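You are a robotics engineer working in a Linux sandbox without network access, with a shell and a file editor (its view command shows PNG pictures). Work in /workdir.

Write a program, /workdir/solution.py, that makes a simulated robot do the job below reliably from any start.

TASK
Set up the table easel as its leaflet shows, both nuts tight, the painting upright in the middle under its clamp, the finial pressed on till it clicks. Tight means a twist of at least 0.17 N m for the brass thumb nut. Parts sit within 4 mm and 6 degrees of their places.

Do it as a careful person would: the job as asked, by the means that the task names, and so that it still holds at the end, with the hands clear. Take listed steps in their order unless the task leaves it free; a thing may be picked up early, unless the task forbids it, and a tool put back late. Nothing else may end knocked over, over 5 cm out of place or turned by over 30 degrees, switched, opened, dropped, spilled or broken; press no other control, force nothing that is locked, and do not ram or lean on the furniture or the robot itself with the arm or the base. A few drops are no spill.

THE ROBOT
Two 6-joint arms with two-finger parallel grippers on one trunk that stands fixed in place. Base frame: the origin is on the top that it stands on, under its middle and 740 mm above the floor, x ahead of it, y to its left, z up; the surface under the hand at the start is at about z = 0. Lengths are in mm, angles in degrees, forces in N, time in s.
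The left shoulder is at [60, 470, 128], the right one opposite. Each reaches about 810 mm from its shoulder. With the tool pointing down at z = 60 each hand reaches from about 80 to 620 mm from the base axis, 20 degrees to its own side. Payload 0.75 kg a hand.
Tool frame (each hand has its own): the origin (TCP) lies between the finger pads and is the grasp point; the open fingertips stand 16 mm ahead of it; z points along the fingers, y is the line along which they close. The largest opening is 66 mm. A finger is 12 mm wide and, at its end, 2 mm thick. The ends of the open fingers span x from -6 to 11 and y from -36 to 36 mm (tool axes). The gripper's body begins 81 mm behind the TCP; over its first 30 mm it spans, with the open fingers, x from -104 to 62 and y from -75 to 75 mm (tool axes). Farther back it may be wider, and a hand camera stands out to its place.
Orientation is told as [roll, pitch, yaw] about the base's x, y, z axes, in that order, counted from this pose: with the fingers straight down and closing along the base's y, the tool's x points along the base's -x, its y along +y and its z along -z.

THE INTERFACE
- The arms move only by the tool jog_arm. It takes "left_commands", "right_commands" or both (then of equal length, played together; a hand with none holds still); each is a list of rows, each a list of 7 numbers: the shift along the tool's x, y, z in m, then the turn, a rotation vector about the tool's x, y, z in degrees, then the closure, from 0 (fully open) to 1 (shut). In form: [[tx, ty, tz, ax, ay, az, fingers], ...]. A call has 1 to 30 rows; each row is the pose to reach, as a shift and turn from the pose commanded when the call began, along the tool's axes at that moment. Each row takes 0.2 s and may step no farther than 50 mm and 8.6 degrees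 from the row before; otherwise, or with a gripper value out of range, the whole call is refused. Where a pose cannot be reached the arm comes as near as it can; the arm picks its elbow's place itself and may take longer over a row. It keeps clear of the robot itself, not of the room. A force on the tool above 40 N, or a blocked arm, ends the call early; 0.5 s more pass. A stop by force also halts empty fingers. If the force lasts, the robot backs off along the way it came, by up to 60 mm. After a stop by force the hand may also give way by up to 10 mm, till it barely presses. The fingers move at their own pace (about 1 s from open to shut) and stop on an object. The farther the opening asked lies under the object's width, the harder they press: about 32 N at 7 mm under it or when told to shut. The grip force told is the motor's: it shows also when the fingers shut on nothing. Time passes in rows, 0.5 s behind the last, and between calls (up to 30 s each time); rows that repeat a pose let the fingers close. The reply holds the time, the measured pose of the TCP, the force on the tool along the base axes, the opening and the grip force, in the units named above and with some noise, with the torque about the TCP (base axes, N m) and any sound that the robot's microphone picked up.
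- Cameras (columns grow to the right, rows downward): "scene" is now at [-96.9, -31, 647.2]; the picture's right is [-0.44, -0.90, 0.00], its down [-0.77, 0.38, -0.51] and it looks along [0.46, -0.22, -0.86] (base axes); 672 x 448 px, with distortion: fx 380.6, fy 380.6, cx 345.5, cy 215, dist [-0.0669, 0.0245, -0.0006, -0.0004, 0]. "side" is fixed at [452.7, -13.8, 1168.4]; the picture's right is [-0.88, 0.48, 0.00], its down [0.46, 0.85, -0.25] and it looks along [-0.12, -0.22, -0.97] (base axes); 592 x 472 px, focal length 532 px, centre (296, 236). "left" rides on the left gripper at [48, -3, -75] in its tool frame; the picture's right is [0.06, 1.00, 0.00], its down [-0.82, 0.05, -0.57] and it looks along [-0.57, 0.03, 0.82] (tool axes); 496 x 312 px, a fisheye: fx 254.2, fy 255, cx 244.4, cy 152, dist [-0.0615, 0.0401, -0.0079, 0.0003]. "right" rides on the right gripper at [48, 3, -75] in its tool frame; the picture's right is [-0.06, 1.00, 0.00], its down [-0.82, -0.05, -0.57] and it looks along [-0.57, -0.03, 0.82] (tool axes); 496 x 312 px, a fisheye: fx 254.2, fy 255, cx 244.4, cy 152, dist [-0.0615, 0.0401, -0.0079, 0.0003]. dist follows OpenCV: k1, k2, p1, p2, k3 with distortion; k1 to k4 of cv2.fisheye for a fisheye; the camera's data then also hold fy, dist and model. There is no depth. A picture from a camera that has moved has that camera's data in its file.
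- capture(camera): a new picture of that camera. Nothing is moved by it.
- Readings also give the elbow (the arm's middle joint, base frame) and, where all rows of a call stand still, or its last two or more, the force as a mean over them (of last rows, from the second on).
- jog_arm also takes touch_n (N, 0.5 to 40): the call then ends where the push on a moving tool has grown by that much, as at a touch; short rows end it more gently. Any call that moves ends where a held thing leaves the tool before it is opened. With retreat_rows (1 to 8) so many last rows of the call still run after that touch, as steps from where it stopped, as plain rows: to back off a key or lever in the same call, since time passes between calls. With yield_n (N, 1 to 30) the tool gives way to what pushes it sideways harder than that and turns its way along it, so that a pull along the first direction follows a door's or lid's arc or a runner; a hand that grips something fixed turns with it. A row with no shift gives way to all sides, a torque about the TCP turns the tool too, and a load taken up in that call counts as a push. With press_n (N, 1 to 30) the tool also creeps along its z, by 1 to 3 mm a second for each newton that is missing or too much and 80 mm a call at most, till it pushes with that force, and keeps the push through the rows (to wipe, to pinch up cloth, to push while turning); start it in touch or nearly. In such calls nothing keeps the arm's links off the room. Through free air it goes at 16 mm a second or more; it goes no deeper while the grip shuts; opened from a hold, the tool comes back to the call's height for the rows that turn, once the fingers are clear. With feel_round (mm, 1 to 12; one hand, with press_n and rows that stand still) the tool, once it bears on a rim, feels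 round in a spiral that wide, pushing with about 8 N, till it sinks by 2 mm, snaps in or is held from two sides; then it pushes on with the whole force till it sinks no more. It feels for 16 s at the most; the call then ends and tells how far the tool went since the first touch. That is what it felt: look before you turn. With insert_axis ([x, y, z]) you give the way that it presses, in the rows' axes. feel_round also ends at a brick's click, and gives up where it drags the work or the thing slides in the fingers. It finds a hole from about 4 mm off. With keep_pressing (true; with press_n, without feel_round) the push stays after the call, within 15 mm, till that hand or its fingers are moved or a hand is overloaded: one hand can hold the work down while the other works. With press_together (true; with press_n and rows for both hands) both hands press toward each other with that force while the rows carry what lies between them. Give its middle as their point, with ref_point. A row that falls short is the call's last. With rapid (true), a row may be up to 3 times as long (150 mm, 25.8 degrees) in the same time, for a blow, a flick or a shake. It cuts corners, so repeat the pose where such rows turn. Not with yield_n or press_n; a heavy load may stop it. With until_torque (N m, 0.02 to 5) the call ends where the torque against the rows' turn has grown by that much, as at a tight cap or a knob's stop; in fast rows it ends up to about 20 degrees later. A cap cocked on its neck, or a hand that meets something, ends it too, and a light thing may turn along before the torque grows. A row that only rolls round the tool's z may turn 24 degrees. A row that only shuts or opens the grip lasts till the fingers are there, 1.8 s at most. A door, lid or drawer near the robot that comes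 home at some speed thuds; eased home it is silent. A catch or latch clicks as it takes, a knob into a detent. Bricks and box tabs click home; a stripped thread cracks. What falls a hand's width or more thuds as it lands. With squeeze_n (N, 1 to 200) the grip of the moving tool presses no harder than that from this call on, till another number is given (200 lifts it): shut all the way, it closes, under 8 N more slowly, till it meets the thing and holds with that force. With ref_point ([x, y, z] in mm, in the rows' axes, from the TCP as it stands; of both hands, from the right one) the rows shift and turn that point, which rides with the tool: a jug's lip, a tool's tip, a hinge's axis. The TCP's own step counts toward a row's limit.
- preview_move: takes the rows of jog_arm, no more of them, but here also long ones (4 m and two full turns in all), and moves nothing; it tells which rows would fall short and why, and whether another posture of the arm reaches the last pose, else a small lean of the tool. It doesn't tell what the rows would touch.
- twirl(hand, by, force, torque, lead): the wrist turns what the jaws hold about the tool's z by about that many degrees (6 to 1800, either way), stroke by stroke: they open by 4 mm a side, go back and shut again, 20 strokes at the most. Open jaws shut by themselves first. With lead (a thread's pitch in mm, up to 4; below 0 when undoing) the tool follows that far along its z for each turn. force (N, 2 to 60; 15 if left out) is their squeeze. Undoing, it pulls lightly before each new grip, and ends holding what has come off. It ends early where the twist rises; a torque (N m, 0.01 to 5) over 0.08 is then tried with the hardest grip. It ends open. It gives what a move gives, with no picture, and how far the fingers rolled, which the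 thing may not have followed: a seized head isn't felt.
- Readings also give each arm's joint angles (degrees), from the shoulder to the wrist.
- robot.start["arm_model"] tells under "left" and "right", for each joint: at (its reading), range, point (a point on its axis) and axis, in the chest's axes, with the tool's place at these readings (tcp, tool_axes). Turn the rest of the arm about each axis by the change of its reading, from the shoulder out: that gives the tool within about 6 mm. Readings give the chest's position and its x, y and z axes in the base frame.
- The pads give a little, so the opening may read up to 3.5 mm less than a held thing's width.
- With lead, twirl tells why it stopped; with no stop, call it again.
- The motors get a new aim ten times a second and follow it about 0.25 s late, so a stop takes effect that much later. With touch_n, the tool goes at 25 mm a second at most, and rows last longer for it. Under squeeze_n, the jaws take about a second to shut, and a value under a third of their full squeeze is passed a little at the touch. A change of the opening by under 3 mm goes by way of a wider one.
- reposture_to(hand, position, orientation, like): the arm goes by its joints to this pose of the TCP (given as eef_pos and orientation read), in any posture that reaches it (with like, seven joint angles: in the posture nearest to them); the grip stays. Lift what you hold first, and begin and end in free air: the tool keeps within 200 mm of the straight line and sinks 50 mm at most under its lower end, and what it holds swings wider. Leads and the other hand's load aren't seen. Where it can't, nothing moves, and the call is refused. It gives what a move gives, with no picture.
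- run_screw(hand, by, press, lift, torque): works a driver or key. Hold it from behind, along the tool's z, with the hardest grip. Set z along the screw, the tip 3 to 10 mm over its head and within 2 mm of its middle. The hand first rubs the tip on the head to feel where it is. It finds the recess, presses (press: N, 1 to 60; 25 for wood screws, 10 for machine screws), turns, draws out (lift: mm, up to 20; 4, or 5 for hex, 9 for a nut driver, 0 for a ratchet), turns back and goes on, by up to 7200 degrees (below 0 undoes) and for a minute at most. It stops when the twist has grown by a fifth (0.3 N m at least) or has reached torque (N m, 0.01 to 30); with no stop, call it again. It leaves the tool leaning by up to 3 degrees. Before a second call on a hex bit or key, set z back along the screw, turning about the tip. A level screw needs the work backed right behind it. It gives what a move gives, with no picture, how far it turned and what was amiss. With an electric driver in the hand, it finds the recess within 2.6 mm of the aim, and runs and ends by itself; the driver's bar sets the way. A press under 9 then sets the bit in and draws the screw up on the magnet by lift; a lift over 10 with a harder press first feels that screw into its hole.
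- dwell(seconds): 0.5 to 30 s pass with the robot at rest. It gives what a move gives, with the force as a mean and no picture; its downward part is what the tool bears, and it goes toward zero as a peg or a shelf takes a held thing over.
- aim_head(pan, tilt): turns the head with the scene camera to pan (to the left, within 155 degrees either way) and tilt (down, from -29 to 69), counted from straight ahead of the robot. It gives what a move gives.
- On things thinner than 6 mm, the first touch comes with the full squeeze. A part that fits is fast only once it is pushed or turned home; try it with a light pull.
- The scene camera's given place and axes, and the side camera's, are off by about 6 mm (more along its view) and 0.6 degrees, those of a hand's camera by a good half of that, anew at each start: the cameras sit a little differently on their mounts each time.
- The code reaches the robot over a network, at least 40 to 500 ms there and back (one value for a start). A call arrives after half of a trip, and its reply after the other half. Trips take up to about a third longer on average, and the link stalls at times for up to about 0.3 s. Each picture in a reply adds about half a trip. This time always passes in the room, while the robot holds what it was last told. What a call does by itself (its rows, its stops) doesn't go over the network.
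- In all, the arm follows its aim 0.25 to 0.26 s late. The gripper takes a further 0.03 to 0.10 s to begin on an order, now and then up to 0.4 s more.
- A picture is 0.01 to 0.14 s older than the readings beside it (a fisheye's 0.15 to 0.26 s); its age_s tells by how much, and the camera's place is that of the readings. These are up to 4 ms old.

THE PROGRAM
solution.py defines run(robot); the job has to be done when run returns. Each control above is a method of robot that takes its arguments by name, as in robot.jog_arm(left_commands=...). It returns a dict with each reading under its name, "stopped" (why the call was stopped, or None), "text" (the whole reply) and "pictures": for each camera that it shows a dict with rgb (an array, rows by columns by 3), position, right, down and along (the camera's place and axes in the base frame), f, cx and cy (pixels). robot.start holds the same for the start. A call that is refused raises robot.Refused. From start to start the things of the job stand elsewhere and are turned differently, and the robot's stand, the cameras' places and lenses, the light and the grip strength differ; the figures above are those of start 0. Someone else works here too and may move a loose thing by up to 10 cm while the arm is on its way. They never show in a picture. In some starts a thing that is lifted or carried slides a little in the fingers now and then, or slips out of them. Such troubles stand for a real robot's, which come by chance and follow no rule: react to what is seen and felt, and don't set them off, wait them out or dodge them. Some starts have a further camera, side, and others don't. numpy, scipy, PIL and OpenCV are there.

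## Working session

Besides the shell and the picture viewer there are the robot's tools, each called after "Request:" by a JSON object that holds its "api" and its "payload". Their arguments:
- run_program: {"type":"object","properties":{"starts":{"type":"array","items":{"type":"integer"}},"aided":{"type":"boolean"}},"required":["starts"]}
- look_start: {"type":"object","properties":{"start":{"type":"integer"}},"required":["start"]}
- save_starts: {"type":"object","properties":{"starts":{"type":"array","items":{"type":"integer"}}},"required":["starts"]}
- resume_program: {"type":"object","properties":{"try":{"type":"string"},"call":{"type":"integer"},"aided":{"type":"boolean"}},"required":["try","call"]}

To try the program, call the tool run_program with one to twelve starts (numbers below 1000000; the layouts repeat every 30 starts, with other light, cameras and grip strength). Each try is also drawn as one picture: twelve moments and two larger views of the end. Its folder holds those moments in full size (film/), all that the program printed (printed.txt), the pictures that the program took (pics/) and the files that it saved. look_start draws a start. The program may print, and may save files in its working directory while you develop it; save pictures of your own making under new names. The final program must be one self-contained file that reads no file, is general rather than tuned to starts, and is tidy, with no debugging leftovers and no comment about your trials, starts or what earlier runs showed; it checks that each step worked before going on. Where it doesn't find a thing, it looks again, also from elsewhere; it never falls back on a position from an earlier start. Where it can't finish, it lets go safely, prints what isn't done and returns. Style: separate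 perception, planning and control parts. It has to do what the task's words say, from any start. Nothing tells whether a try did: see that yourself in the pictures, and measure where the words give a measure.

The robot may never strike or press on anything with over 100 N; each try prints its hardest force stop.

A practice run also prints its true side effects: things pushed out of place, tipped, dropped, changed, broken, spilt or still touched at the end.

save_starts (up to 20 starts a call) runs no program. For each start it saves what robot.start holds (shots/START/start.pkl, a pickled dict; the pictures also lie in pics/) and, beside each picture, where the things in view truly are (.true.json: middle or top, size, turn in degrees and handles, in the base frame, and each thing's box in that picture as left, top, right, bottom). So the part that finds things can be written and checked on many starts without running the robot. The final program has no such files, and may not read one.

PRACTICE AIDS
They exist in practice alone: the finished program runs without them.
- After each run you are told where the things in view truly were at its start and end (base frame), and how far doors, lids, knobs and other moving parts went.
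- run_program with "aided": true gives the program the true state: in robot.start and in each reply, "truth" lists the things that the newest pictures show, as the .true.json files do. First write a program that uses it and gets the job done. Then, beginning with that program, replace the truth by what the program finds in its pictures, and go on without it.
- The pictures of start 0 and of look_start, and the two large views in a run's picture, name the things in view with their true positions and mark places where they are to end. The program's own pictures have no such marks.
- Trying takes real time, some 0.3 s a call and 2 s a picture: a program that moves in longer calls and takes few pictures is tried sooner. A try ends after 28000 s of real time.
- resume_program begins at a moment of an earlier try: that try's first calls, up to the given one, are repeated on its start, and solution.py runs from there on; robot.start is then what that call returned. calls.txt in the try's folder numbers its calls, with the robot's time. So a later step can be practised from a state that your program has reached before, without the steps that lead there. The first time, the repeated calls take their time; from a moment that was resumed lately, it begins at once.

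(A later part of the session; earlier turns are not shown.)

```bash
cd /workdir && cat src/p40_plan.py
```

```text
# ----------------------------------------------------------------------------
# Planning: grasps, seats, viewpoints and routes that the arm reaches and that touch nothing
# ----------------------------------------------------------------------------
PARKED = np.array([0.0, -12, 82, 0, 106, 0])
HOVER, LOOK_BACK, PICK_PLAY, RELEASE_PLAY, ROUTE_MARGIN = 25.0, 45.0, 18.0, 11.0, 18.0

PECK_ABOVE, PECK_BELOW, PECK_INSIDE = 3.0, -4.0, -6.5

Choice = collections.namedtuple("Choice", "cost label")
Plan = collections.namedtuple("Plan", "cost side grasp tool")
NO_CHOICE = Choice(np.inf, None)


def posture(side, tool):
    """The joint angles for a pose of the tool, if they lie within their ranges."""
    joints = joints_for(side, tool)
    if joints is not None and np.all(joints > JOINT_RANGES[:, 0]) and np.all(joints < JOINT_RANGES[:, 1]):
        return joints
    return None


def strain(joints):
    """A cost that grows toward the ends of the joints' ranges."""
    spare = np.minimum(joints - JOINT_RANGES[:, 0], JOINT_RANGES[:, 1] - joints)
    return np.sum(3 * np.exp(-spare / (8, 6, 10, 15, 7, 15))) + abs(joints[3]) / 150 + abs(joints[5]) / 400


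def room_round(side, joints, load, obstacles):
    """The least gap from the arm and its load (told in the tool's axes) to things, the table and the arm itself."""
    shoulder, upper, fore, hand = arm_bulks(side, joints, load)
    return min(Bulk.joined([upper, fore, hand]).gap(obstacles), hand.gap(Bulk.joined([shoulder, upper])), hand.lowest(),
               guard_gap(side, tool_at(side, joints)) / 2 + 3)


def crowding(side, joints, opening, obstacles):
    """A cost that grows as the arm and its fingers come near things, endless where they might touch."""
    arm_gap, fingers = room_round(side, joints, Bulk(), obstacles), fingers_bulk(opening).at(tool_at(side, joints))
    if arm_gap < 3 or fingers.lowest() < 0.5:
        return np.inf
    finger_gap = fingers.gap(obstacles)
    return np.inf if finger_gap < 0.5 else 4 * np.exp(-arm_gap / 10) + 2 * np.exp(-finger_gap / 4)


def cheapest(side, ways, opening, obstacles):
    """The best of some ways, each given as a cost, the poses of the tool that it takes and a label."""
    reached = []
    for cost, tools, label in ways:
        postures = list(itertools.takewhile(lambda joints: joints is not None, (posture(side, tool) for tool in tools)))
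        if len(postures) == len(tools):
            reached.append((cost + max(map(strain, postures)), postures, label))
    best = NO_CHOICE
    for cost, postures, label in sorted(reached, key=lambda way: way[0]):
        total = cost
        for joints in postures:
            if total < best.cost:
                total = max(total, cost + crowding(side, joints, opening, obstacles))
        if total < best.cost:
            best = Choice(total, label)
    return best


def opening_for(width, play):
    return min(width + play, FULL_OPENING)


def clear_height(kind, in_hand, up=Z):
    """How far the fingers have to rise to be clear of a part that they stood round; up is told in its axes."""
    level = pose(rotation=Rotation.align_vectors([Z], [up])[0].as_matrix())
    top = -kind.shape.bulk.at(POINTING_DOWN @ level).lowest()
    return top - fingers_bulk(0).at(level @ inverse(in_hand)).lowest() + 10


def pick_poses(thing, tool):
    """The tool's poses for a pick: at the grasp, clear above it, and drawn back for a first look."""
    up = thing.frame[:3, 2] if thing.step else Z
    above = moved(tool, up * clear_height(thing.kind, inverse(tool) @ thing.frame, up @ thing.frame[:3, :3]))
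    return tool, above, above @ shift(z=-LOOK_BACK)


def choose_pick(side, thing, grasp, obstacles, near=None):
    """Which of the part's like turns to grasp it in; the label is the tool's pose."""
    ways = []
    for like in thing.kind.turns:
        tool = thing.frame @ like @ grasp.tool
        if tool[2, 2] < -0.2:
            swing = 0.0 if near is None else np.linalg.norm(difference(tool, near)[3:]) / 60
            shunned = sum(6 * np.exp(-np.linalg.norm(difference(tool, failed)) / 10) for failed in thing.failed_picks)
            ways.append((swing + shunned, pick_poses(thing, tool), tool))
    return cheapest(side, ways, opening_for(grasp.width, PICK_PLAY), obstacles)


def choose_seating(side, step, seat, in_hand, width, obstacles, near=None):
    """In which of its like turns to put the part on, and how high to let go; the label holds the two."""
    ways, hand = [], inverse(in_hand)
    clear = max(step.entry + HOVER, clear_height(step.kind, in_hand))
    for like, release in itertools.product(step.kind.turns, np.arange(0, step.slide + 1, 5)):
        tools = [seat @ shift(z=height) @ like @ hand for height in (release, (release + clear) / 2, clear)]
        swing = 0.0 if near is None else np.linalg.norm(difference(tools[-1], near)[3:]) / 30
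        ways.append((swing + release / 15, tools, (like, release)))
    return cheapest(side, ways, opening_for(width, RELEASE_PLAY), obstacles)


def plan_transfer(side, thing, step, seat, obstacles, near=None):
    """The best grasp that serves both to pick the part and to put it on its seat."""
    best = Plan(np.inf, side, None, None)
    for grasp in sorted(thing.kind.grasps, key=lambda grasp: grasp.cost):
        if grasp.cost >= best.cost or step.kind is NUT and grasp.cost > 0:
            break
        pick = choose_pick(side, thing, grasp, obstacles, near)
        if grasp.cost + pick.cost < best.cost:
            seating = choose_seating(side, step, seat, inverse(grasp.tool), grasp.width, obstacles)
            if grasp.cost + pick.cost + seating.cost < best.cost:
                best = Plan(grasp.cost + pick.cost + seating.cost, side, grasp, pick.label)
    return best


def free_spots(kind, obstacles):
    """Frames for a part on the open table, the handiest for the right arm first."""
    spots = []
    for x, y in itertools.product(range(150, 421, 30), range(-510, 151, 30)):
        frame = lying(x, y, -90)
        gap = kind.shape.bulk.at(frame).gap(obstacles)
        if gap > 35:
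            spots.append((abs(np.hypot(*(frame[:2, 3] - SHOULDER["right"][:2])) - 400) / 4 - gap, frame))
    return [frame for _, frame in sorted(spots, key=lambda spot: spot[0])]


def plan_relay(side, thing, step, seat, obstacles, near=None):
    """A plan to set the part down where the right arm can get a grasp that suits its seat; with that spot."""
    picks = [(grasp, choose_pick(side, thing, grasp, obstacles, near)) for grasp in thing.kind.grasps]
    picks = sorted((pair for pair in picks if pair[1].label is not None), key=lambda pair: pair[0].cost + pair[1].cost)
    best = Plan(np.inf, side, None, None), None
    spots = free_spots(thing.kind, obstacles) if picks else []
    spots = [spot for spot in spots if np.linalg.norm(spot[:2, 3] - SHOULDER[side][:2]) < 640]
    for spot, yaw in itertools.product(spots[:30:3], (0, 30, -30) if thing.kind.symmetry > 90 else (0,)):
        frame = spot @ spin(Z, yaw)
        for grasp, pick in picks[:4]:
            cost = grasp.cost + pick.cost
            cost += choose_seating(side, on_table(thing.kind), frame, inverse(grasp.tool), grasp.width, obstacles).cost
            if cost < best[0].cost - 0.5:
                cost += plan_transfer("right", Thing(thing.kind, frame), step, seat, obstacles).cost
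                if cost < best[0].cost:
                    best = Plan(cost, side, grasp, pick.label), frame
                break
    return best


def as_built(thing):
    """Takes points from where they are meant to be, in the base's axes, to where this part on the easel has them."""
    return thing.frame @ inverse(thing.step.place)


def seat_for(step, easel):
    """Where the part has to go, as the parts that guide it really stand."""
    corners = 10.0 * np.array(list(itertools.product((-1, 1), repeat=3)))
    meant = np.concatenate([point + corners for _, point in step.gates])
    found = np.concatenate([apply(as_built(easel[guide]), point + corners) for guide, point in step.gates])
    rotation = Rotation.align_vectors(found - found.mean(axis=0), meant - meant.mean(axis=0))[0].as_matrix()
    return pose(found.mean(axis=0) - rotation @ meant.mean(axis=0), rotation) @ step.place


def gate_frame(step, index, easel):
    guide, point = step.gates[index]
    return pose(apply(as_built(easel[guide]), point), seat_for(step, easel))


def mouth_frame(step, index, height):
    """The frame on the part that passes along a gate's z, while it is so high over the gate.

    A part with two gates side by side takes them one by one: it see-saws about its other end.
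    """
    mouths = [apply(inverse(step.place), point) * (1, 1, 0) for _, point in step.gates]
    across = mouths[index - 1] - mouths[index]
    rise = (PECK_INSIDE if index else PECK_ABOVE) - height
    return pose(mouths[index], turn(np.degrees(np.cross(Z, across) * rise / (across @ across + 1))))


def choose_lookout(side, step, seat, in_hand, load, easel, lens, obstacles):
    """A pose near the one above the seat from which the guiding parts show best past the held one."""
    above = seat @ shift(z=step.entry + HOVER) @ inverse(in_hand)
    axes = (easel["base"].frame @ step.place)[:3, :3]
    best = Choice(np.inf, above)
    for offset in sorted(itertools.product((-70, -35, 0, 35, 70), (-70, -35, 0, 35), (0, 40)), key=np.linalg.norm):
        tool = moved(above, axes @ offset)
        joints, cost = posture(side, tool), np.linalg.norm(offset) / 500
        if cost + 0.1 > best.cost or joints is None or room_round(side, joints, load, obstacles) < 9:
            continue
        to_camera = inverse(tool @ NOMINAL_MOUNT[side])
        cost += strain(joints) / 30
        for guide, point in ((easel[name], point) for name, point in step.gates):
            blockers = [(thing.kind.shape, to_camera @ thing.frame) for thing in easel.values() if thing is not guide]
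            blockers += [(step.kind.shape, inverse(NOMINAL_MOUNT[side]) @ in_hand), *lens.blockers]
            point = apply(inverse(guide.step.place), point)
            cost += np.sqrt(doubt_left(lens, guide.kind, to_camera @ guide.frame, PLAY, blockers, point)[:2].sum())
        if cost < best.cost:
            best = Choice(cost, tool)
    return best.label


def viewpoints(side, target, obstacles, distances=(270, 330)):
    """Postures from which the hand's camera sees a point from above, beyond the fingers."""
    sight = np.array([-np.sin(np.radians(18)), 0, np.cos(np.radians(18))])
    result = []
    for yaw, roll, tilt in itertools.product(range(0, 360, 30), (-25, 0, 25), (-20, 0, 25, 50)):
        rotation = (spin(Z, yaw) @ spin(X, roll) @ POINTING_DOWN @ spin(Y, tilt))[:3, :3]
        for distance in distances:
            position = target - rotation @ (NOMINAL_MOUNT[side][:3, 3] + distance * sight)
            joints = posture(side, pose(position, rotation))
            if (rotation @ sight)[2] < -0.7 and joints is not None and strain(joints) < 2.2:
                if room_round(side, joints, fingers_bulk(FULL_OPENING), obstacles) > 35:
                    result.append(joints)
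                    break
    return result


def choose_overlook(side, start, spot, obstacles):
    """A posture near start from which the hand's camera looks steeply down on a spot, or None."""
    def cost(joints):
        eye = (tool_at(side, joints) @ NOMINAL_MOUNT[side])[:3, 3]
        return angle_between(eye - spot, Z) / 15 + strain(joints) + sweep(side, start, joints) / 500

    return min(viewpoints(side, spot, obstacles, (300, 360)), key=cost, default=None)


def choose_inspections(side, start, thing, easel, lens, obstacles):
    """Postures near start from which the camera sees the base and how high a part sits on the easel, the best first."""
    postures = viewpoints(side, apply(thing.frame, thing.kind.shape.centre), obstacles, (170, 230))
    choices = []
    for joints in sorted(postures, key=lambda joints: sweep(side, start, joints))[:24]:
        to_camera = inverse(tool_at(side, joints) @ NOMINAL_MOUNT[side])
        cost = sweep(side, start, joints) / 900 + strain(joints) / 10
        for seen, doubt, axes in ((thing, STUCK, [2]), (easel["base"], ROUGH, [0, 1])):
            blockers = [(other.kind.shape, to_camera @ other.frame) for other in easel.values() if other is not seen]
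            blockers += finger_blockers(NOMINAL_MOUNT[side], FULL_OPENING)
            cost += np.sqrt(doubt_left(lens, seen.kind, to_camera @ seen.frame, doubt, blockers, (0, 0, 0))[axes].sum())
        choices.append(Choice(cost, joints))
    return [choice.label for choice in sorted(choices, key=lambda choice: choice.cost)]


def sweep(side, start, end):
    """About how far (mm) the hand's outer parts go between two postures."""
    step = np.abs(joint_rates(side, (start + end) / 2) @ (end - start))
    return np.linalg.norm(step[:3]) + 2.6 * np.linalg.norm(step[3:])


def plan_route(side, start, goal, load, obstacles):
    """Postures from start to goal, to be joined in the joints; None if no way is found."""
    ends = [(joints, room_round(side, joints, load, obstacles)) for joints in (start, goal)]

    def is_free(joints):
        needed = min(ROUTE_MARGIN, *(gap - 1.5 + 0.12 * sweep(side, end, joints) for end, gap in ends))
        return room_round(side, joints, load, obstacles) > needed

    def is_open(a, b):
        count = int(sweep(side, a, b) / 16) + 2
        shares = sorted(np.arange(1, count) / count, key=lambda share: (round(share * count) % 4, abs(share - 0.5)))
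        return all(is_free(a + share * (b - a)) for share in shares)

    if is_open(start, goal):
        return [start, goal]
    routes = [[[start]], [[goal]]]
    for via in detours(side, start, goal):
        if is_free(via):
            joined = [next((route + [via] for route in half[:4] if is_open(route[-1], via)), None) for half in routes]
            if all(joined):
                return joined[0] + joined[1][-2::-1]
            for half, route in zip(routes, joined):
                if route:
                    half.insert(1, route)
    return None


def detours(side, start, goal):
    """Postures to go by: first those raised over the two ends and between them, then others at random."""
    for rise, share in itertools.product((50, 110, 180), (0.5, 0, 1)):
        joints = posture(side, moved(tool_at(side, start + share * (goal - start)), Z * rise))
        if joints is not None:
            yield joints
    chance = np.random.default_rng(0)
    for count in range(250):
        joints = start + chance.uniform() * (goal - start) + (0, -8, -8, 0, 0, 0)
        joints = joints + chance.normal(size=6) * (12, 14, 14, 8, 16, 12) * (0.6 + count / 150)
        yield np.clip(joints, *JOINT_RANGES.T)
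```

```bash
cd /workdir && cat src/p50_arm.py; cat dev/wrap.py; cat dev/mk0.sh dev/mk.sh dev/lg.sh
```

```text
# ----------------------------------------------------------------------------
# Control: one arm, led in joint space against its sag and friction
# ----------------------------------------------------------------------------
class Setback(Exception):
    """Something didn't go as planned; the step may be tried anew."""


class Interrupted(Setback):
    """A move was ended by the robot itself: a force, a block, or a held thing that left the fingers."""


class Arm:
    """Joint angles and poses are the true ones here: the readings with the calibrated offsets added."""

    ROWS_PER_CALL = 30

    def __init__(self, robot, side):
        self.robot, self.side = robot, side
        self.offsets, self.mount, self.is_calibrated = np.zeros(6), NOMINAL_MOUNT[side], False
        self.trim = np.zeros((2, 6))
        self.closure, self.heard = 0.0, ""
        self.held = self.in_hand = self.as_taken = None
        self.read(robot.start)
        self.lose_aim()

    @property
    def joints(self):
        return self.reading + self.offsets

    @property
    def tool(self):
        return tool_at(self.side, self.joints)

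    @property
    def load(self):
        """The bulk of the fingers and of what they hold, in the tool's axes."""
        held = [self.held.kind.shape.bulk.at(self.in_hand)] if self.held else []
        return Bulk.joined([fingers_bulk(self.opening), *held])

    @property
    def bulk(self):
        return Bulk.joined(arm_bulks(self.side, self.joints, self.load))

    @property
    def has_clicked(self):
        return "snap" in self.heard or "click" in self.heard

    def read(self, reply):
        """Takes up a reply; the joint angles are sharpened with the finer readings of the tool's pose."""
        self.reply = reply
        self.heard += " ".join(line for line in reply["text"].splitlines() if line.startswith("heard"))
        angles = np.delete(reply[self.side + "_joint angles"], 2) * JOINT_SIGNS[self.side]
        rotation = Rotation.from_euler("xyz", reply[self.side + "_orientation"], degrees=True).as_matrix()
        told = pose(reply[self.side + "_eef_pos"], rotation @ POINTING_DOWN[:3, :3])
        rates = joint_rates(self.side, angles)
        miss = difference(told, tool_at(self.side, angles))
        self.reading = angles + np.linalg.solve(rates.T @ rates + 1.5 * np.eye(6), rates.T @ miss)
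        self.opening = float(reply[self.side + "_opening"])
        self.twist = -np.dot(reply[self.side + "_wrist_torque"], told[:3, 2])
        if self.held:
            self.held.frame = self.tool @ self.in_hand

    def hold(self, thing, in_hand):
        self.held, self.in_hand, self.as_taken = thing, in_hand, in_hand

    def lose_aim(self):
        """Notes that the pose which the robot counts as commanded is known only roughly."""
        self.aim, self.knows_aim = tool_at(self.side, self.reading), False

    def regain_aim(self):
        """In free air, tells the robot anew to stand where it stands."""
        if not self.knows_aim:
            aim = self.aim_for(self.joints, np.zeros(6))
            angles = Rotation.from_matrix(aim[:3, :3] @ POINTING_DOWN[:3, :3].T).as_euler("xyz", degrees=True)
            like = np.insert(self.reading * JOINT_SIGNS[self.side], 2, 0)
            self.read(self.robot.reposture_to(hand=self.side, position=aim[:3, 3].tolist(),
                                              orientation=angles.tolist(), like=like.tolist()))
            self.aim, self.knows_aim = aim, True

    def commands(self, aims):
        twists = [to_twist(inverse(self.aim) @ aim) for aim in aims]
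        return {self.side + "_commands": [[*map(float, twist[:3] / 1000), *map(float, twist[3:]), self.closure]
                                          for twist in twists]}

    def may_reach(self, *tools):
        """Whether the robot would let the tool go through poses nearby."""
        aims = [self.aim_for(joints_for(self.side, tool), np.zeros(6)) for tool in tools]
        return "fall short" not in self.robot.preview_move(**self.commands(aims))["text"]

    def jog(self, aims, **options):
        """Plays poses as the robot reckons them."""
        for first in range(0, len(aims), self.ROWS_PER_CALL):
            part = aims[first:first + self.ROWS_PER_CALL]
            self.read(self.robot.jog_arm(**self.commands(part), **options))
            self.aim = part[-1]
            if self.reply["stopped"]:
                self.lose_aim()
                raise Interrupted(self.reply["stopped"])

    def aim_for(self, joints, heading):
        sag, friction = sag_and_friction(self.side, joints)
        trim = self.trim[0] * (1 - heading) / 2 + self.trim[1] * (1 + heading) / 2
        return tool_at(self.side, joints - self.offsets - sag + friction * heading + trim)

    def follow(self, path, is_free=True):
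        """Leads the joints through the path, a row for each; in free air it learns from where they end."""
        heading, aims = np.zeros(6), []
        for before, joints in zip([self.joints, *path], path):
            heading = np.clip(heading + (joints - before) / 0.12, -1, 1)
            aims.append(self.aim_for(joints, heading))
        aims.append(self.aim_for(path[-1], 0.4 * heading))
        self.jog(within_row_limits(self.aim, aims))
        if is_free and self.knows_aim:
            miss = np.clip(path[-1] - self.joints, -0.5, 0.5)
            self.trim += 0.5 * miss * np.array([np.maximum(-heading, 0.3), np.maximum(heading, 0.3)])

    def move(self, *tools, pace=12.0, is_free=True):
        """Goes through the poses on straight lines, by pace mm a row."""
        path = []
        for start, end in zip([self.tool, *tools], tools):
            step = difference(end, start)
            count = int(max(np.linalg.norm(step[:3]), 4 * np.linalg.norm(step[3:])) / pace) + 1
            path += [joints_for(self.side, blend(start, end, (i + 1) / count)) for i in range(count)]
        if any(joints is None for joints in path):
            raise Setback("a move leads out of reach")
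        self.follow(path, is_free)

    def travel(self, route, pace=40.0):
        """Goes through postures, starting and ending gently."""
        marks = np.r_[0, np.cumsum([sweep(self.side, a, b) + 1e-3 for a, b in zip(route, route[1:])])]
        count = int(marks[-1] / pace) + 3
        speeds = np.minimum(np.minimum(np.arange(count), np.arange(count)[::-1]) + 1, 3)
        stations = np.union1d(marks[-1] * np.cumsum(speeds)[:-1] / speeds.sum(), marks[1:])
        self.follow(list(np.array([np.interp(stations, marks, joint) for joint in np.transpose(route)]).T))

    def miss(self, frame, in_hand=np.eye(4)):
        """By how much something that rides in the hand is off a frame, along that frame's axes."""
        return to_twist(inverse(frame) @ self.tool @ in_hand)

    def settle(self, frame, in_hand=np.eye(4), tolerance=0.4, pace=12.0):
        """Brings something that rides in the hand to a frame, closely so across that frame's z."""
        for _ in range(6):
            self.move(frame @ inverse(in_hand), pace=pace)
            miss = self.miss(frame, in_hand)
            if np.hypot(*miss[:2]) < tolerance and abs(miss[2]) < 1 + tolerance:
                break

    def push(self, line, height, mouth=np.eye(4), pace=1.7):
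        """Moves a frame on the held part to a height on a line's z, where it may meet something; tells where it got to."""
        self.move(line @ shift(z=height) @ inverse(self.in_hand @ mouth), pace=pace, is_free=False)
        return self.miss(line, self.in_hand @ mouth)

    def roll(self, angle, **options):
        """Turns the wrist alone."""
        count = int(abs(angle) / 23) + 1
        self.jog([self.aim @ spin(Z, angle * (i + 1) / count) for i in range(count)], **options)

    def open_to(self, opening):
        self.closure = float(np.clip(1 - opening / FULL_OPENING, 0, 1))
        self.jog([self.aim] * 2)

    def look(self):
        view = View(self.robot.capture(camera=self.side)["pictures"][self.side], self.tool @ self.mount, POSE_NOISE * 2,
                    finger_blockers(self.mount, self.opening))
        self.last_view = view
        return view


def within_row_limits(start, aims):
    """The poses, with others put between where a step is more than a row may take."""
    result = []
    for before, aim in zip([start, *aims], aims):
        step = difference(aim, before)
        count = int(max(np.linalg.norm(step[:3]) / 46, np.linalg.norm(step[3:]) / 8)) + 1
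        result += [blend(before, aim, (i + 1) / count) for i in range(count)]
    return result
"""Development harness: logging, overlays, checkpoints."""
import lib as L, pickle, time, os, traceback, numpy as np, cv2
from lib import *
class Proxy:
    def __init__(s,robot,n=0): s.r,s.n,s.start,s.t,s.truth=robot,n,robot.start,robot.start.get('t',0),robot.start.get('truth')
    def __getattr__(s,name):
        f=getattr(s.r,name)
        if name=='Refused': return f
        def call(**k):
            s.n+=1; r=f(**k); s.t=r.get('t',s.t); s.last=r
            if r.get('pictures'): s.pic=list(r['pictures'].values())[0]
            if r.get('truth') and r.get('pictures'): s.truth=r['truth']
            extra=[l for l in r['text'].split('\n') if l.strip() and not any(l.startswith(w) for w in ('t:','left_','right_','chest','head pan')) and 'joints allow' not in l]
            if extra and name not in('capture','aim_head','preview_move'): log('   reply',name,' / '.join(extra)[:400])
            return r
        return call
MISS=True; P=None; FILE=None
def log(*a):
    global FILE
    if FILE is None: FILE=open('log.txt','w')
    print('[%d %.0fs]'%(P.n,P.t),*[np.round(x,1) if isinstance(x,np.ndarray) else round(float(x),2) if isinstance(x,(float,np.floating)) else x for x in a],file=FILE,flush=True)
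def kindof(shape): return next((k.name for k in vars(L).values() if isinstance(k,Kind) and k.shape is shape),'fingers')
VIEWS=[]; FITS=[]; JOGS=[]; LOOKS=[]; KINDS={id(k):n for n,k in vars(L).items() if isinstance(k,Kind)}
def flush():
    while VIEWS:
        n,v,items=VIEWS.pop(0)
        im=cv2.resize((255*(v.rgb[:,:,::-1]/255)**.8).astype(np.uint8),None,fx=2,fy=2,interpolation=cv2.INTER_CUBIC)
        for i,(sh,fr,bl) in enumerate(items):
            Q,_,_=visible_edges(v,sh,fr,bl)
            if len(Q):
                for u in (v.project(apply(fr,Q))+.5)*2-.5: cv2.circle(im,(int(u[0]*16),int(u[1]*16)),13,[(255,0,0),(0,0,255),(0,200,0),(255,0,255),(255,255,0)][i%5],-1,cv2.LINE_AA,4)
        cv2.imwrite('dbg_%03d.jpg'%n,im[::-1,::-1] if v.fisheye else im,[cv2.IMWRITE_JPEG_QUALITY,92])
def install():
    s0=L.search_shape
    def search(view,shape,guess,cov,blockers=(),tries=3,**k):
        f=s0(view,shape,guess,cov,blockers,tries,**k)
        if getattr(L,'QUIET',False): return f
        if not VIEWS or VIEWS[-1][1] is not view: flush(); VIEWS.append((P.n,view,[]))
        FITS.append(dict(n=P.n,pic=P.pic,pose=view.pose,kind=kindof(shape),guess=guess,cov=cov,fit=tuple(f),blockers=[(kindof(a) if a not in FINGERS else FINGERS.index(a),b) for a,b in blockers]))
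        VIEWS[-1][2].append((shape,f.frame,blockers))
        if shape is not OPEN_FINGERS: log('   fit',kindof(shape),'%.2f/%d'%(f.share,f.count),to_twist(inverse(guess)@f.frame))
        return f
    L.search_shape=search
    def traced(cls,name,show):
        f=getattr(cls,name)
        def g(self,*a,**k):
            r=f(self,*a,**k); show(self,r,*a,**k); return r
        setattr(cls,name,g)
    traced(Job,'choose_work',lambda j,r,st:log(' work',r[0].frame[:3,3],r[1].side,'cost',r[1].cost,'tilt',np.degrees(np.arctan2(r[1].grasp.tool[2,0],-r[1].grasp.tool[2,2])),'w',r[1].grasp.width,'relay' if r[2] is not None else ''))
    fi=Finder.__init__
    def finit(f,view,hiding=Bulk()):
        fi(f,view,hiding); LOOKS.append(dict(n=P.n,pic=P.pic,pose=view.pose,doubt=view.doubt,blockers=[(FINGERS.index(a),b) for a,b in view.blockers],hiding=(hiding.frames,hiding.halves),things=[(KINDS[id(t.kind)],t.frame,t.is_rough) for t in P.job.room.things]))
    Finder.__init__=finit
    ff=Finder.find
    def find(f,kind,*a):
        L.QUIET=True; r=ff(f,kind,*a); L.QUIET=False
        if r.frame is not None:
            log('  find',kind.name,r.merit,r.frame[:3,3].round(),round(yaw_of(r.frame)),'up',r.frame[2,:3])
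            if not VIEWS or VIEWS[-1][1] is not f.view: flush(); VIEWS.append((P.n,f.view,[]))
            VIEWS[-1][2].append((kind.shape,f.to_camera@r.frame,[]))
        return r
    Finder.find=find
    traced(Room,'confirm',lambda rm,r,f,th,*a,**k:log('  confirm',th.kind.name,r,'colour %.2f'%f.colour_share(th.kind,th.frame,rm.others(th)),th.frame[:2,3].round(),round(yaw_of(th.frame))))
    traced(Job,'calibrate',lambda j,r,arm:log(' calibrated',arm.offsets,to_twist(inverse(NOMINAL_MOUNT[arm.side])@arm.mount),j.easel['base'].frame[:3,3],yaw_of(j.easel['base'].frame)))
    traced(Job,'grip',lambda j,r,arm,th,plan:log(' picked',arm.opening,'q',arm.joints.round()))
    traced(Job,'bring',lambda j,r,arm,st:log(' brought; release',r[1],'q',arm.joints.round()))
    traced(Arm,'jog',lambda a,r,*x,**k:JOGS.append(dict(n=P.n,t=P.t,side=a.side,aim=a.aim,reading=a.reading,offsets=a.offsets,F=np.r_[a.reply[a.side+'_force'],a.reply[a.side+'_wrist_torque']],trim=a.trim.copy())))
    traced(Arm,'push',lambda a,r,line,h,*x,**k:MISS and (h<5 or abs(r[2]-h)>2.5) and log('     push',h,'->',r[:3],'F',np.array(a.reply[a.side+'_force']).round()))
    traced(Job,'inspect',lambda j,r,*a:log(' SEATED',r))
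    st0=L.steadied
    def steadied(fit,frame,doubt):
        r=st0(fit,frame,doubt)
        if r is None: log('   SLIPPED',to_twist(inverse(frame)@fit.frame))
        return r
    L.steadied=steadied
    traced(Job,'regrip',lambda j,r,*a:log('  regrip',r))
    traced(Arm,'roll',lambda a,r,ang,**k:abs(ang)<5 and log('  twist %.2f'%a.twist,a.joints[5]))
    traced(Arm,'may_reach',lambda a,r,*x:r or log('  may not reach'))
    m0=Arm.miss
    def miss(self,frame,in_hand=np.eye(4)):
        r=m0(self,frame,in_hand)
        if self.held and MISS==2: log('     miss',r,'F',np.array(self.reply[self.side+'_force']).round(),self.opening)
        return r
    Arm.miss=miss
def save(job,i):
    class Pk(pickle.Pickler):
        def persistent_id(s,o):
            if o is P: return 'robot'
            if isinstance(o,Kind): return KINDS[id(o)]
    for a in job.arms.values(): a.heard=''
    with open('ck_%s.pkl'%i,'wb') as f: Pk(f).dump((P.n,job))
    log('== checkpoint',i)
def load(robot,path):
    global P
    P=Proxy(robot)
    class Up(pickle.Unpickler):
        def persistent_load(s,n): return P if n=='robot' else getattr(L,n)
    P.n,job=Up(open(path,'rb')).load(); P.job=job
    return job
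def begin(robot):
    global P
    P=Proxy(robot); P.job=Job(P); return P.job
def steps(job,a,b):
    try:
        if a<0: job.prepare(); save(job,0); a=0; log('missing',[k.name for k in job.room.missing()],'rough',[t.kind.name for t in job.room.things if t.is_rough and not t.holder])
        for i in range(a,b):
            log('STEP',i,STEPS[i].name); job.mount(STEPS[i]); save(job,i+1)
    except Exception: log(traceback.format_exc()[-900:])
    finish()
def finish():
    pickle.dump(FITS,open('fits.pkl','wb')); pickle.dump(LOOKS,open('looks.pkl','wb')); pickle.dump(JOGS,open('jogs.pkl','wb')); flush(); print('cpu %.0f'%time.process_time())
#!/bin/bash
cat > /workdir/solution.py <<E
import sys; sys.path.insert(0,'/workdir/dev')
import wrap as W
from lib import *
def run(robot):
    W.install(); W.steps(W.begin(robot),-1,$1)
E
#!/bin/bash
# mk.sh RUN FROM TO : dev solution resuming from a checkpoint
cat > /workdir/solution.py <<E
import sys; sys.path.insert(0,'/workdir/dev')
import wrap as W
from lib import *
def run(robot):
    W.install(); job=W.load(robot,'/workdir/runs/$1/ck_$2.pkl'); W.steps(job,$2,$3)
E
grep "checkpoint $2\$" /workdir/runs/$1/log.txt
#!/bin/bash
# lg.sh RUN [grep pattern]
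cat /workdir/runs/$1*/log.txt | sed 's/  */ /g; s/\[ /[/g; s/ \]/]/g; s/-0\. /0 /g; s/\. / /g' | grep -E "${2:-.}" | cut -c1-${3:-150}
```

```bash
cd /workdir && python3 dev/sm.py 035 && python3 dev/gt.py 035 5 2>&1 | tail -60; cat dev/gt.py dev/dm.py
```

```text
100 rough [leaflet]; 0:slip@53; 0:END lib.Setback: the part has slid in the fingers instead of going in
101 rough [stand]; 7:relay; 7:END lib.Setback: the part isn't where it was seen
102 rough [stand]; 5:slip@245; 5:slip@271; 5:slip@312; 5:pecks20; 6:relay; 6:pecks3; 7:relay; 7:END lib.Setback: the part isn't where it was seen
103 rough [stand, leaflet]; 3:END lib.Setback: no grasp was found
104 rough [leaflet]; 4:pecks4; 5:slip@243; 5:pecks8; 6@405: stopped in row 3 (right hand): the held thing left the tool; ; 6:END lib.Setback: the nut has left its stud
105 5:slip@219; 5:slip@234; 5:slip@253; 5:slip@270; 5@271: right hand out of reach, approached as far as the arm can: ro; 5@277: right hand out of reach, approached as far as the arm can: ro; 5@279: right hand out of reach, approached as far as the arm can: ro; 5:slip@290; 5:slip@312; 5:slip@329; 5:slip@347; 5@354: right hand out of reach, approached as far as the arm can: ro; 5:slip@359; 5@362: right hand out of reach, approached as far as the arm can: ro; 5@364: right hand out of reach, approached as far as the arm can: ro; 5@365: right hand out of reach, approached as far as the arm can: ro; 5@367: right hand out of reach, approached as far as the arm can: ro; 5:END lib.Setback: the part wasn't seen in the fingers; 5:pecks22
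106 rough [clamp]; 3:slip@143; 3:slip@160; 7@325: the right upper arm leant on something, up to 26 N / stops so; 7@:d"]); 7:END lib.Interrupted: stopped in row 12 (right hand): the arm was blocked; the comman
107 4:pecks3; 5:slip@226; 5:pecks10; 6:pecks9; 7:relay; 8:pecks8; 9:left; 9:END lib.Setback: the part isn't where it was seen
108 rough [stand]; 5:END lib.Setback: the part doesn't go in; 5:pecks25
110 rough [leaflet]; 4:END lib.Setback: no grasp was found
111 rough [leaflet]; 5:slip@230; 5:slip@248; 5:slip@265; 5:slip@291; 5:slip@317; 5:pecks25; 7@418: right hand out of reach, approached as far as the arm can: ro; 7:END lib.Setback: the fingers met something on their way down
112 rough [leaflet]; 3:END lib.Setback: the part isn't where it was seen
101 0.00/0 [0 0 0 0 0 0.] 0.82/56 [0 0 0 -0.3 -0.1 0.3] q6=-61 IN1 [-0.4 0 -8.2]  IN1 [-0.1 0.3 -6.8]  
102 0.96/22 [-0.2 -0.2 -0.1 0.4 -0.2 0.2] 0.78/70 [0.6 -0.4 -0.1 -0.1 1.1 -0.3] q6=-50 IN1 [0.4 -0.7 -4.5]  IN19 [-0.7 -0.2 -6.8]  
104 0.84/16 [0.3 -0.1 0.1 0.3 0.3 0.1] 0.64/66 [-0.5 -0.1 -0.1 0.1 0.1 -0.1] q6=-47 IN2 [0.4 0.4 -4.7]  IN2 [1.5 -0.7 -8.1]  IN4 [0.1 -0.4 -5.2]  
105 1.00/15 [-0.1 0 0 0.2 -0.7 0.1] 0.85/89 [-0.1 -0.1 0 0 -1 -0.1] q6=-48 IN2 [0.6 -1.8 -3.6]  IN1 [-0.2 -1.6 -3.1]  IN3 [0.2 -1.3 -3.5]  IN2 [0.3 -0.2 -3.4]  IN1 [-0.3 0.2 -6 ]  IN1 [0.1 -1.3 -4.5]  IN1 [-1.7 -0.7 -5 ]  IN1 [-0.5 -3.2 -8.3]  IN1 [0.1 -3.3 -7.4]  IN1 [1.3 -2.1 -6.8]  IN1 [0.6 -2.2 -6 ]  IN6 [0.6 -1.3 -5.5]  IN1 [2.7 -7.4 -26.4]  
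106 0.91/10 [0 0 0 0.1 -0.3 0 ] 0.91/70 [-0.1 0 0 0.1 0.3 0.4] q6=-49 IN1 [-0.3 -0.9 -8 ]  IN1 [-0.5 0.9 -5.6]  
107 0.00/0 [0 0 0 0 0 0.] 0.85/101 [0.3 -0.1 0 0.1 0 0.5] q6=-41 IN1 [0.6 -0.3 -5.1]  IN1 [-0.3 0.2 -4.3]  IN1 [-1.1 0.1 -3.6]  IN1 [-0.9 -0.1 -7.9]  IN5 [-1.2 1 -3 ]  IN1 [0.4 1.2 -4.5]  
108 0.94/32 [0 0 0 0 0.1 -0.1] 0.84/76 [0 -0.2 -0.1 -0.4 1.1 -0.4] q6=-51 IN1 [1.6 0.1 -4.9]  left 24
111 0.46/12 [0.1 -0.4 -0.2 0.8 0.4 -0.2] 0.77/72 [1 -0.5 -0.2 -0.4 0.6 0.1] q6=-45 IN3 [0.5 -0.6 -6.9]  IN2 [-0.6 0.7 -3.6]  IN20 [-0.2 -0.2 -6.4]  
import sys,glob,re
for d in sorted(glob.glob(f'/workdir/runs/{sys.argv[1]}*')):
    L=open(d+'/log.txt').read().split('\n'); on=False; out=[]; n=0; br=False
    for l in L:
        l=re.sub(r' +',' ',l).replace('[ ','[').replace('-0. ','0 ').replace('. ',' ')
        if '] STEP' in l: on=l.split()[3]==sys.argv[2]
        if not on: continue
        if 'brought' in l: br=True; out.append('q6=%s'%l.split()[-1].strip('.]'))
        if 'fit post' in l and not br: out.append(l.split('post ')[1])
        if 'push -4.0' in l: n+=1
        if 'push -6.5' in l: out.append('IN%d%s'%(n,l.split('->')[1].split('F')[0])); n=0
    if out: print(d[-3:],*out,'left %d'%n if n else '')
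import pickle,cv2,sys,glob,numpy as np
# dm.py RUN cols scale n1[:x,y,w,h] n2 ...
run=glob.glob(f'/workdir/runs/{sys.argv[1]}*')[0]; cols=int(sys.argv[2]); k=float(sys.argv[3]); ims=[]
for a in sys.argv[4:]:
    n,*c=a.split(':'); im=cv2.imread(f'{run}/dbg_{int(n):03d}.jpg') if n[0]!='p' else None
    if n[0]=='p':
        pic=next(f['pic'] for f in pickle.load(open(run+'/fits.pkl','rb')) if f['n']==int(n[1:])); im=np.asarray(pic['rgb'])[:,:,::-1]
        im=cv2.resize(im[::-1,::-1] if pic.get('model')=='fisheye' else im,None,fx=2,fy=2,interpolation=cv2.INTER_CUBIC)
    if c: x,y,w,h=map(int,c[0].split(',')); im=im[y:y+h,x:x+w]
    im=cv2.resize(im,None,fx=k,fy=k,interpolation=cv2.INTER_CUBIC if k>1 else cv2.INTER_AREA) if not ims else cv2.resize(im,ims[0].shape[1::-1],interpolation=cv2.INTER_CUBIC if k>1 else cv2.INTER_AREA)
    cv2.putText(im,n,(5,18),0,0.6,(0,0,255),2); ims.append(im)
ims+=[ims[0]*0]*(-len(ims)%cols)
cv2.imwrite('/workdir/v/a.png',np.vstack([np.hstack(ims[i:i+cols]) for i in range(0,len(ims),cols)]))
```

```bash
cd /workdir && dev/lg.sh 035_start102 | awk '/STEP 5/,/STEP 6/' | head -60
```

```text
[186 362s] STEP 5 head rail
[186 362s] work [261.9 1.2 0.1] right cost 0.39 tilt -0.0 w 26.6 
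[188 368s] fit head rail 0.95/174 [0.3 0.8 0.1 0 0 0.2]
[188 368s] confirm head rail True colour 0.97 [261 2.] 57
[191 371s] fit head rail 0.87/167 [0.4 0 0.4 0 0 0.1]
[191 371s] confirm head rail True colour 0.94 [262 2.] 57
[195 377s] picked 26.0 q [67 39 72 0 70 10.]
[199 384s] fit head rail 0.82/153 [-0.1 0.1 0.2 0.6 0.2 0.1]
[199 384s] fit base 0.97/57 [1.5 -0.8 0 0 -0.1 0.2]
[199 384s] fit post 0.96/22 [-0.2 -0.2 -0.1 0.4 -0.2 0.2]
[199 384s] fit post 0.78/70 [0.6 -0.4 -0.1 -0.1 1.1 -0.3]
[200 388s] brought; release 0.0 q [37 8 84 7 95 -50.]
[202 392s] push -4.0 -> [-0.3 -1 -2.4] F [0 -1 -1.]
[203 394s] push -6.5 -> [0.4 -0.7 -4.5] F [0 0 0.]
[204 394s] fit head rail 0.83/155 [-0.2 -0.1 0.2 -0.4 0.1 -0.]
[209 402s] push -4.0 -> [-1 0.4 -0.9] F [2 2 5.]
[210 404s] push 4.0 -> [-1.1 0.3 5.4] F [-3 -2 -3.]
[211 404s] fit head rail 0.83/156 [0 -0.1 -0.2 -0.5 1.4 0.]
[211 404s] fit base 0.96/51 [0 -0.5 -0.1 0 0 0.]
[211 404s] fit post 0.89/16 [0.2 0 0 0 0.1 0.]
[211 404s] fit post 0.00/0 [0 0 0 0 0 0.]
[214 410s] push -4.0 -> [0.2 -0.2 -0.6] F [3 4 4.]
[215 412s] push 4.0 -> [-0.4 -0.2 4.4] F [-4 -3 -2.]
[216 412s] fit head rail 0.78/146 [-0.2 0 0.1 0 1.1 0.]
[216 412s] fit base 0.95/63 [1.3 -0.4 -0.2 0 -0.1 0.2]
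[216 412s] fit post 0.79/19 [0.1 0 0 0 0.2 0.]
[216 412s] fit post 0.00/0 [0 0 0 0 0 0.]
[218 417s] push -4.0 -> [-0.3 0.8 0.2] F [2 2 5.]
[219 419s] push 4.0 -> [0.4 0.3 5.3] F [-1 0 -0.]
[220 419s] fit head rail 0.80/147 [-0.2 0 0.1 0 0.8 0.]
[220 419s] fit base 0.91/70 [0.1 -0.1 -0.1 0 0 -0.]
[220 419s] fit post 0.85/22 [0 0 0 0 0.2 0.]
[220 419s] fit post 0.00/0 [0 0 0 0 0 0.]
[222 424s] push -4.0 -> [0.4 0.6 -0.3] F [3 2 4.]
[223 426s] push 4.0 -> [-0.2 0.2 5.1] F [-2 -2 -2.]
[224 426s] fit head rail 0.85/155 [-0.4 0.1 0.4 0 1.5 -0.1]
[224 426s] fit base 0.97/69 [0 -0.1 -0.2 0 0 -0.1]
[224 426s] fit post 0.88/23 [0 0 0 0 0 0.]
[224 426s] fit post 0.00/0 [0 0 0 0 0 0.]
[227 432s] push -4.0 -> [-0.1 1.2 0.1] F [0 1 2.]
[228 434s] push 4.0 -> [0.4 -0.1 5.2] F [-1 0 -2.]
[229 434s] fit head rail 0.81/149 [-0.5 0 0.6 -0.3 1.4 -0.1]
[229 434s] fit base 0.88/75 [0.2 0.1 -0.2 0 0 -0.]
[229 434s] fit post 0.89/25 [0 0 0 0 0.1 0.]
[229 434s] fit post 0.00/0 [0 0 0 0 0 0.]
[232 440s] push -4.0 -> [-0.6 1.4 -0.1] F [1 0 4.]
[233 442s] push 4.0 -> [-0.2 -0.4 4.3] F [-2 -2 -2.]
[234 442s] fit head rail 0.84/158 [0.1 -0.1 -0.3 0 1.6 0.1]
[234 442s] fit base 0.90/77 [0.1 -0.1 -0.3 0 0 0.]
[234 442s] fit post 0.97/28 [0.1 0 0 0 0.3 0.]
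[234 442s] fit post 0.00/0 [0 0 0 0 0 0.]
[239 450s] push -4.0 -> [-0.1 0.4 -0.7] F [3 2 3.]
[240 452s] push 4.0 -> [-0.1 -1.1 4.7] F [-2 -1 -1.]
[241 452s] fit head rail 0.85/160 [-0.2 0 0.2 -0.4 2 -0.1]
[241 452s] fit base 0.96/79 [-0.2 0.3 -0.1 0 0 0.]
[241 452s] fit post 0.97/30 [0 0 0 0 -0.1 -0.]
[241 452s] fit post 0.00/0 [0 0 0 0 0 0.]
[243 458s] push -4.0 -> [0.1 0.2 -1.1] F [3 2 4.]
[244 460s] push 4.0 -> [0.1 -1.1 3.8] F [-2 0 -2.]
[245 460s] fit head rail 0.79/149 [-0.4 0 0.2 0.2 2.1 0.]
```

```bash
cd /workdir && python3 dev/dm.py 035_start102 2 0.8 199 211 p199 p211
```

```text
(no output)
```

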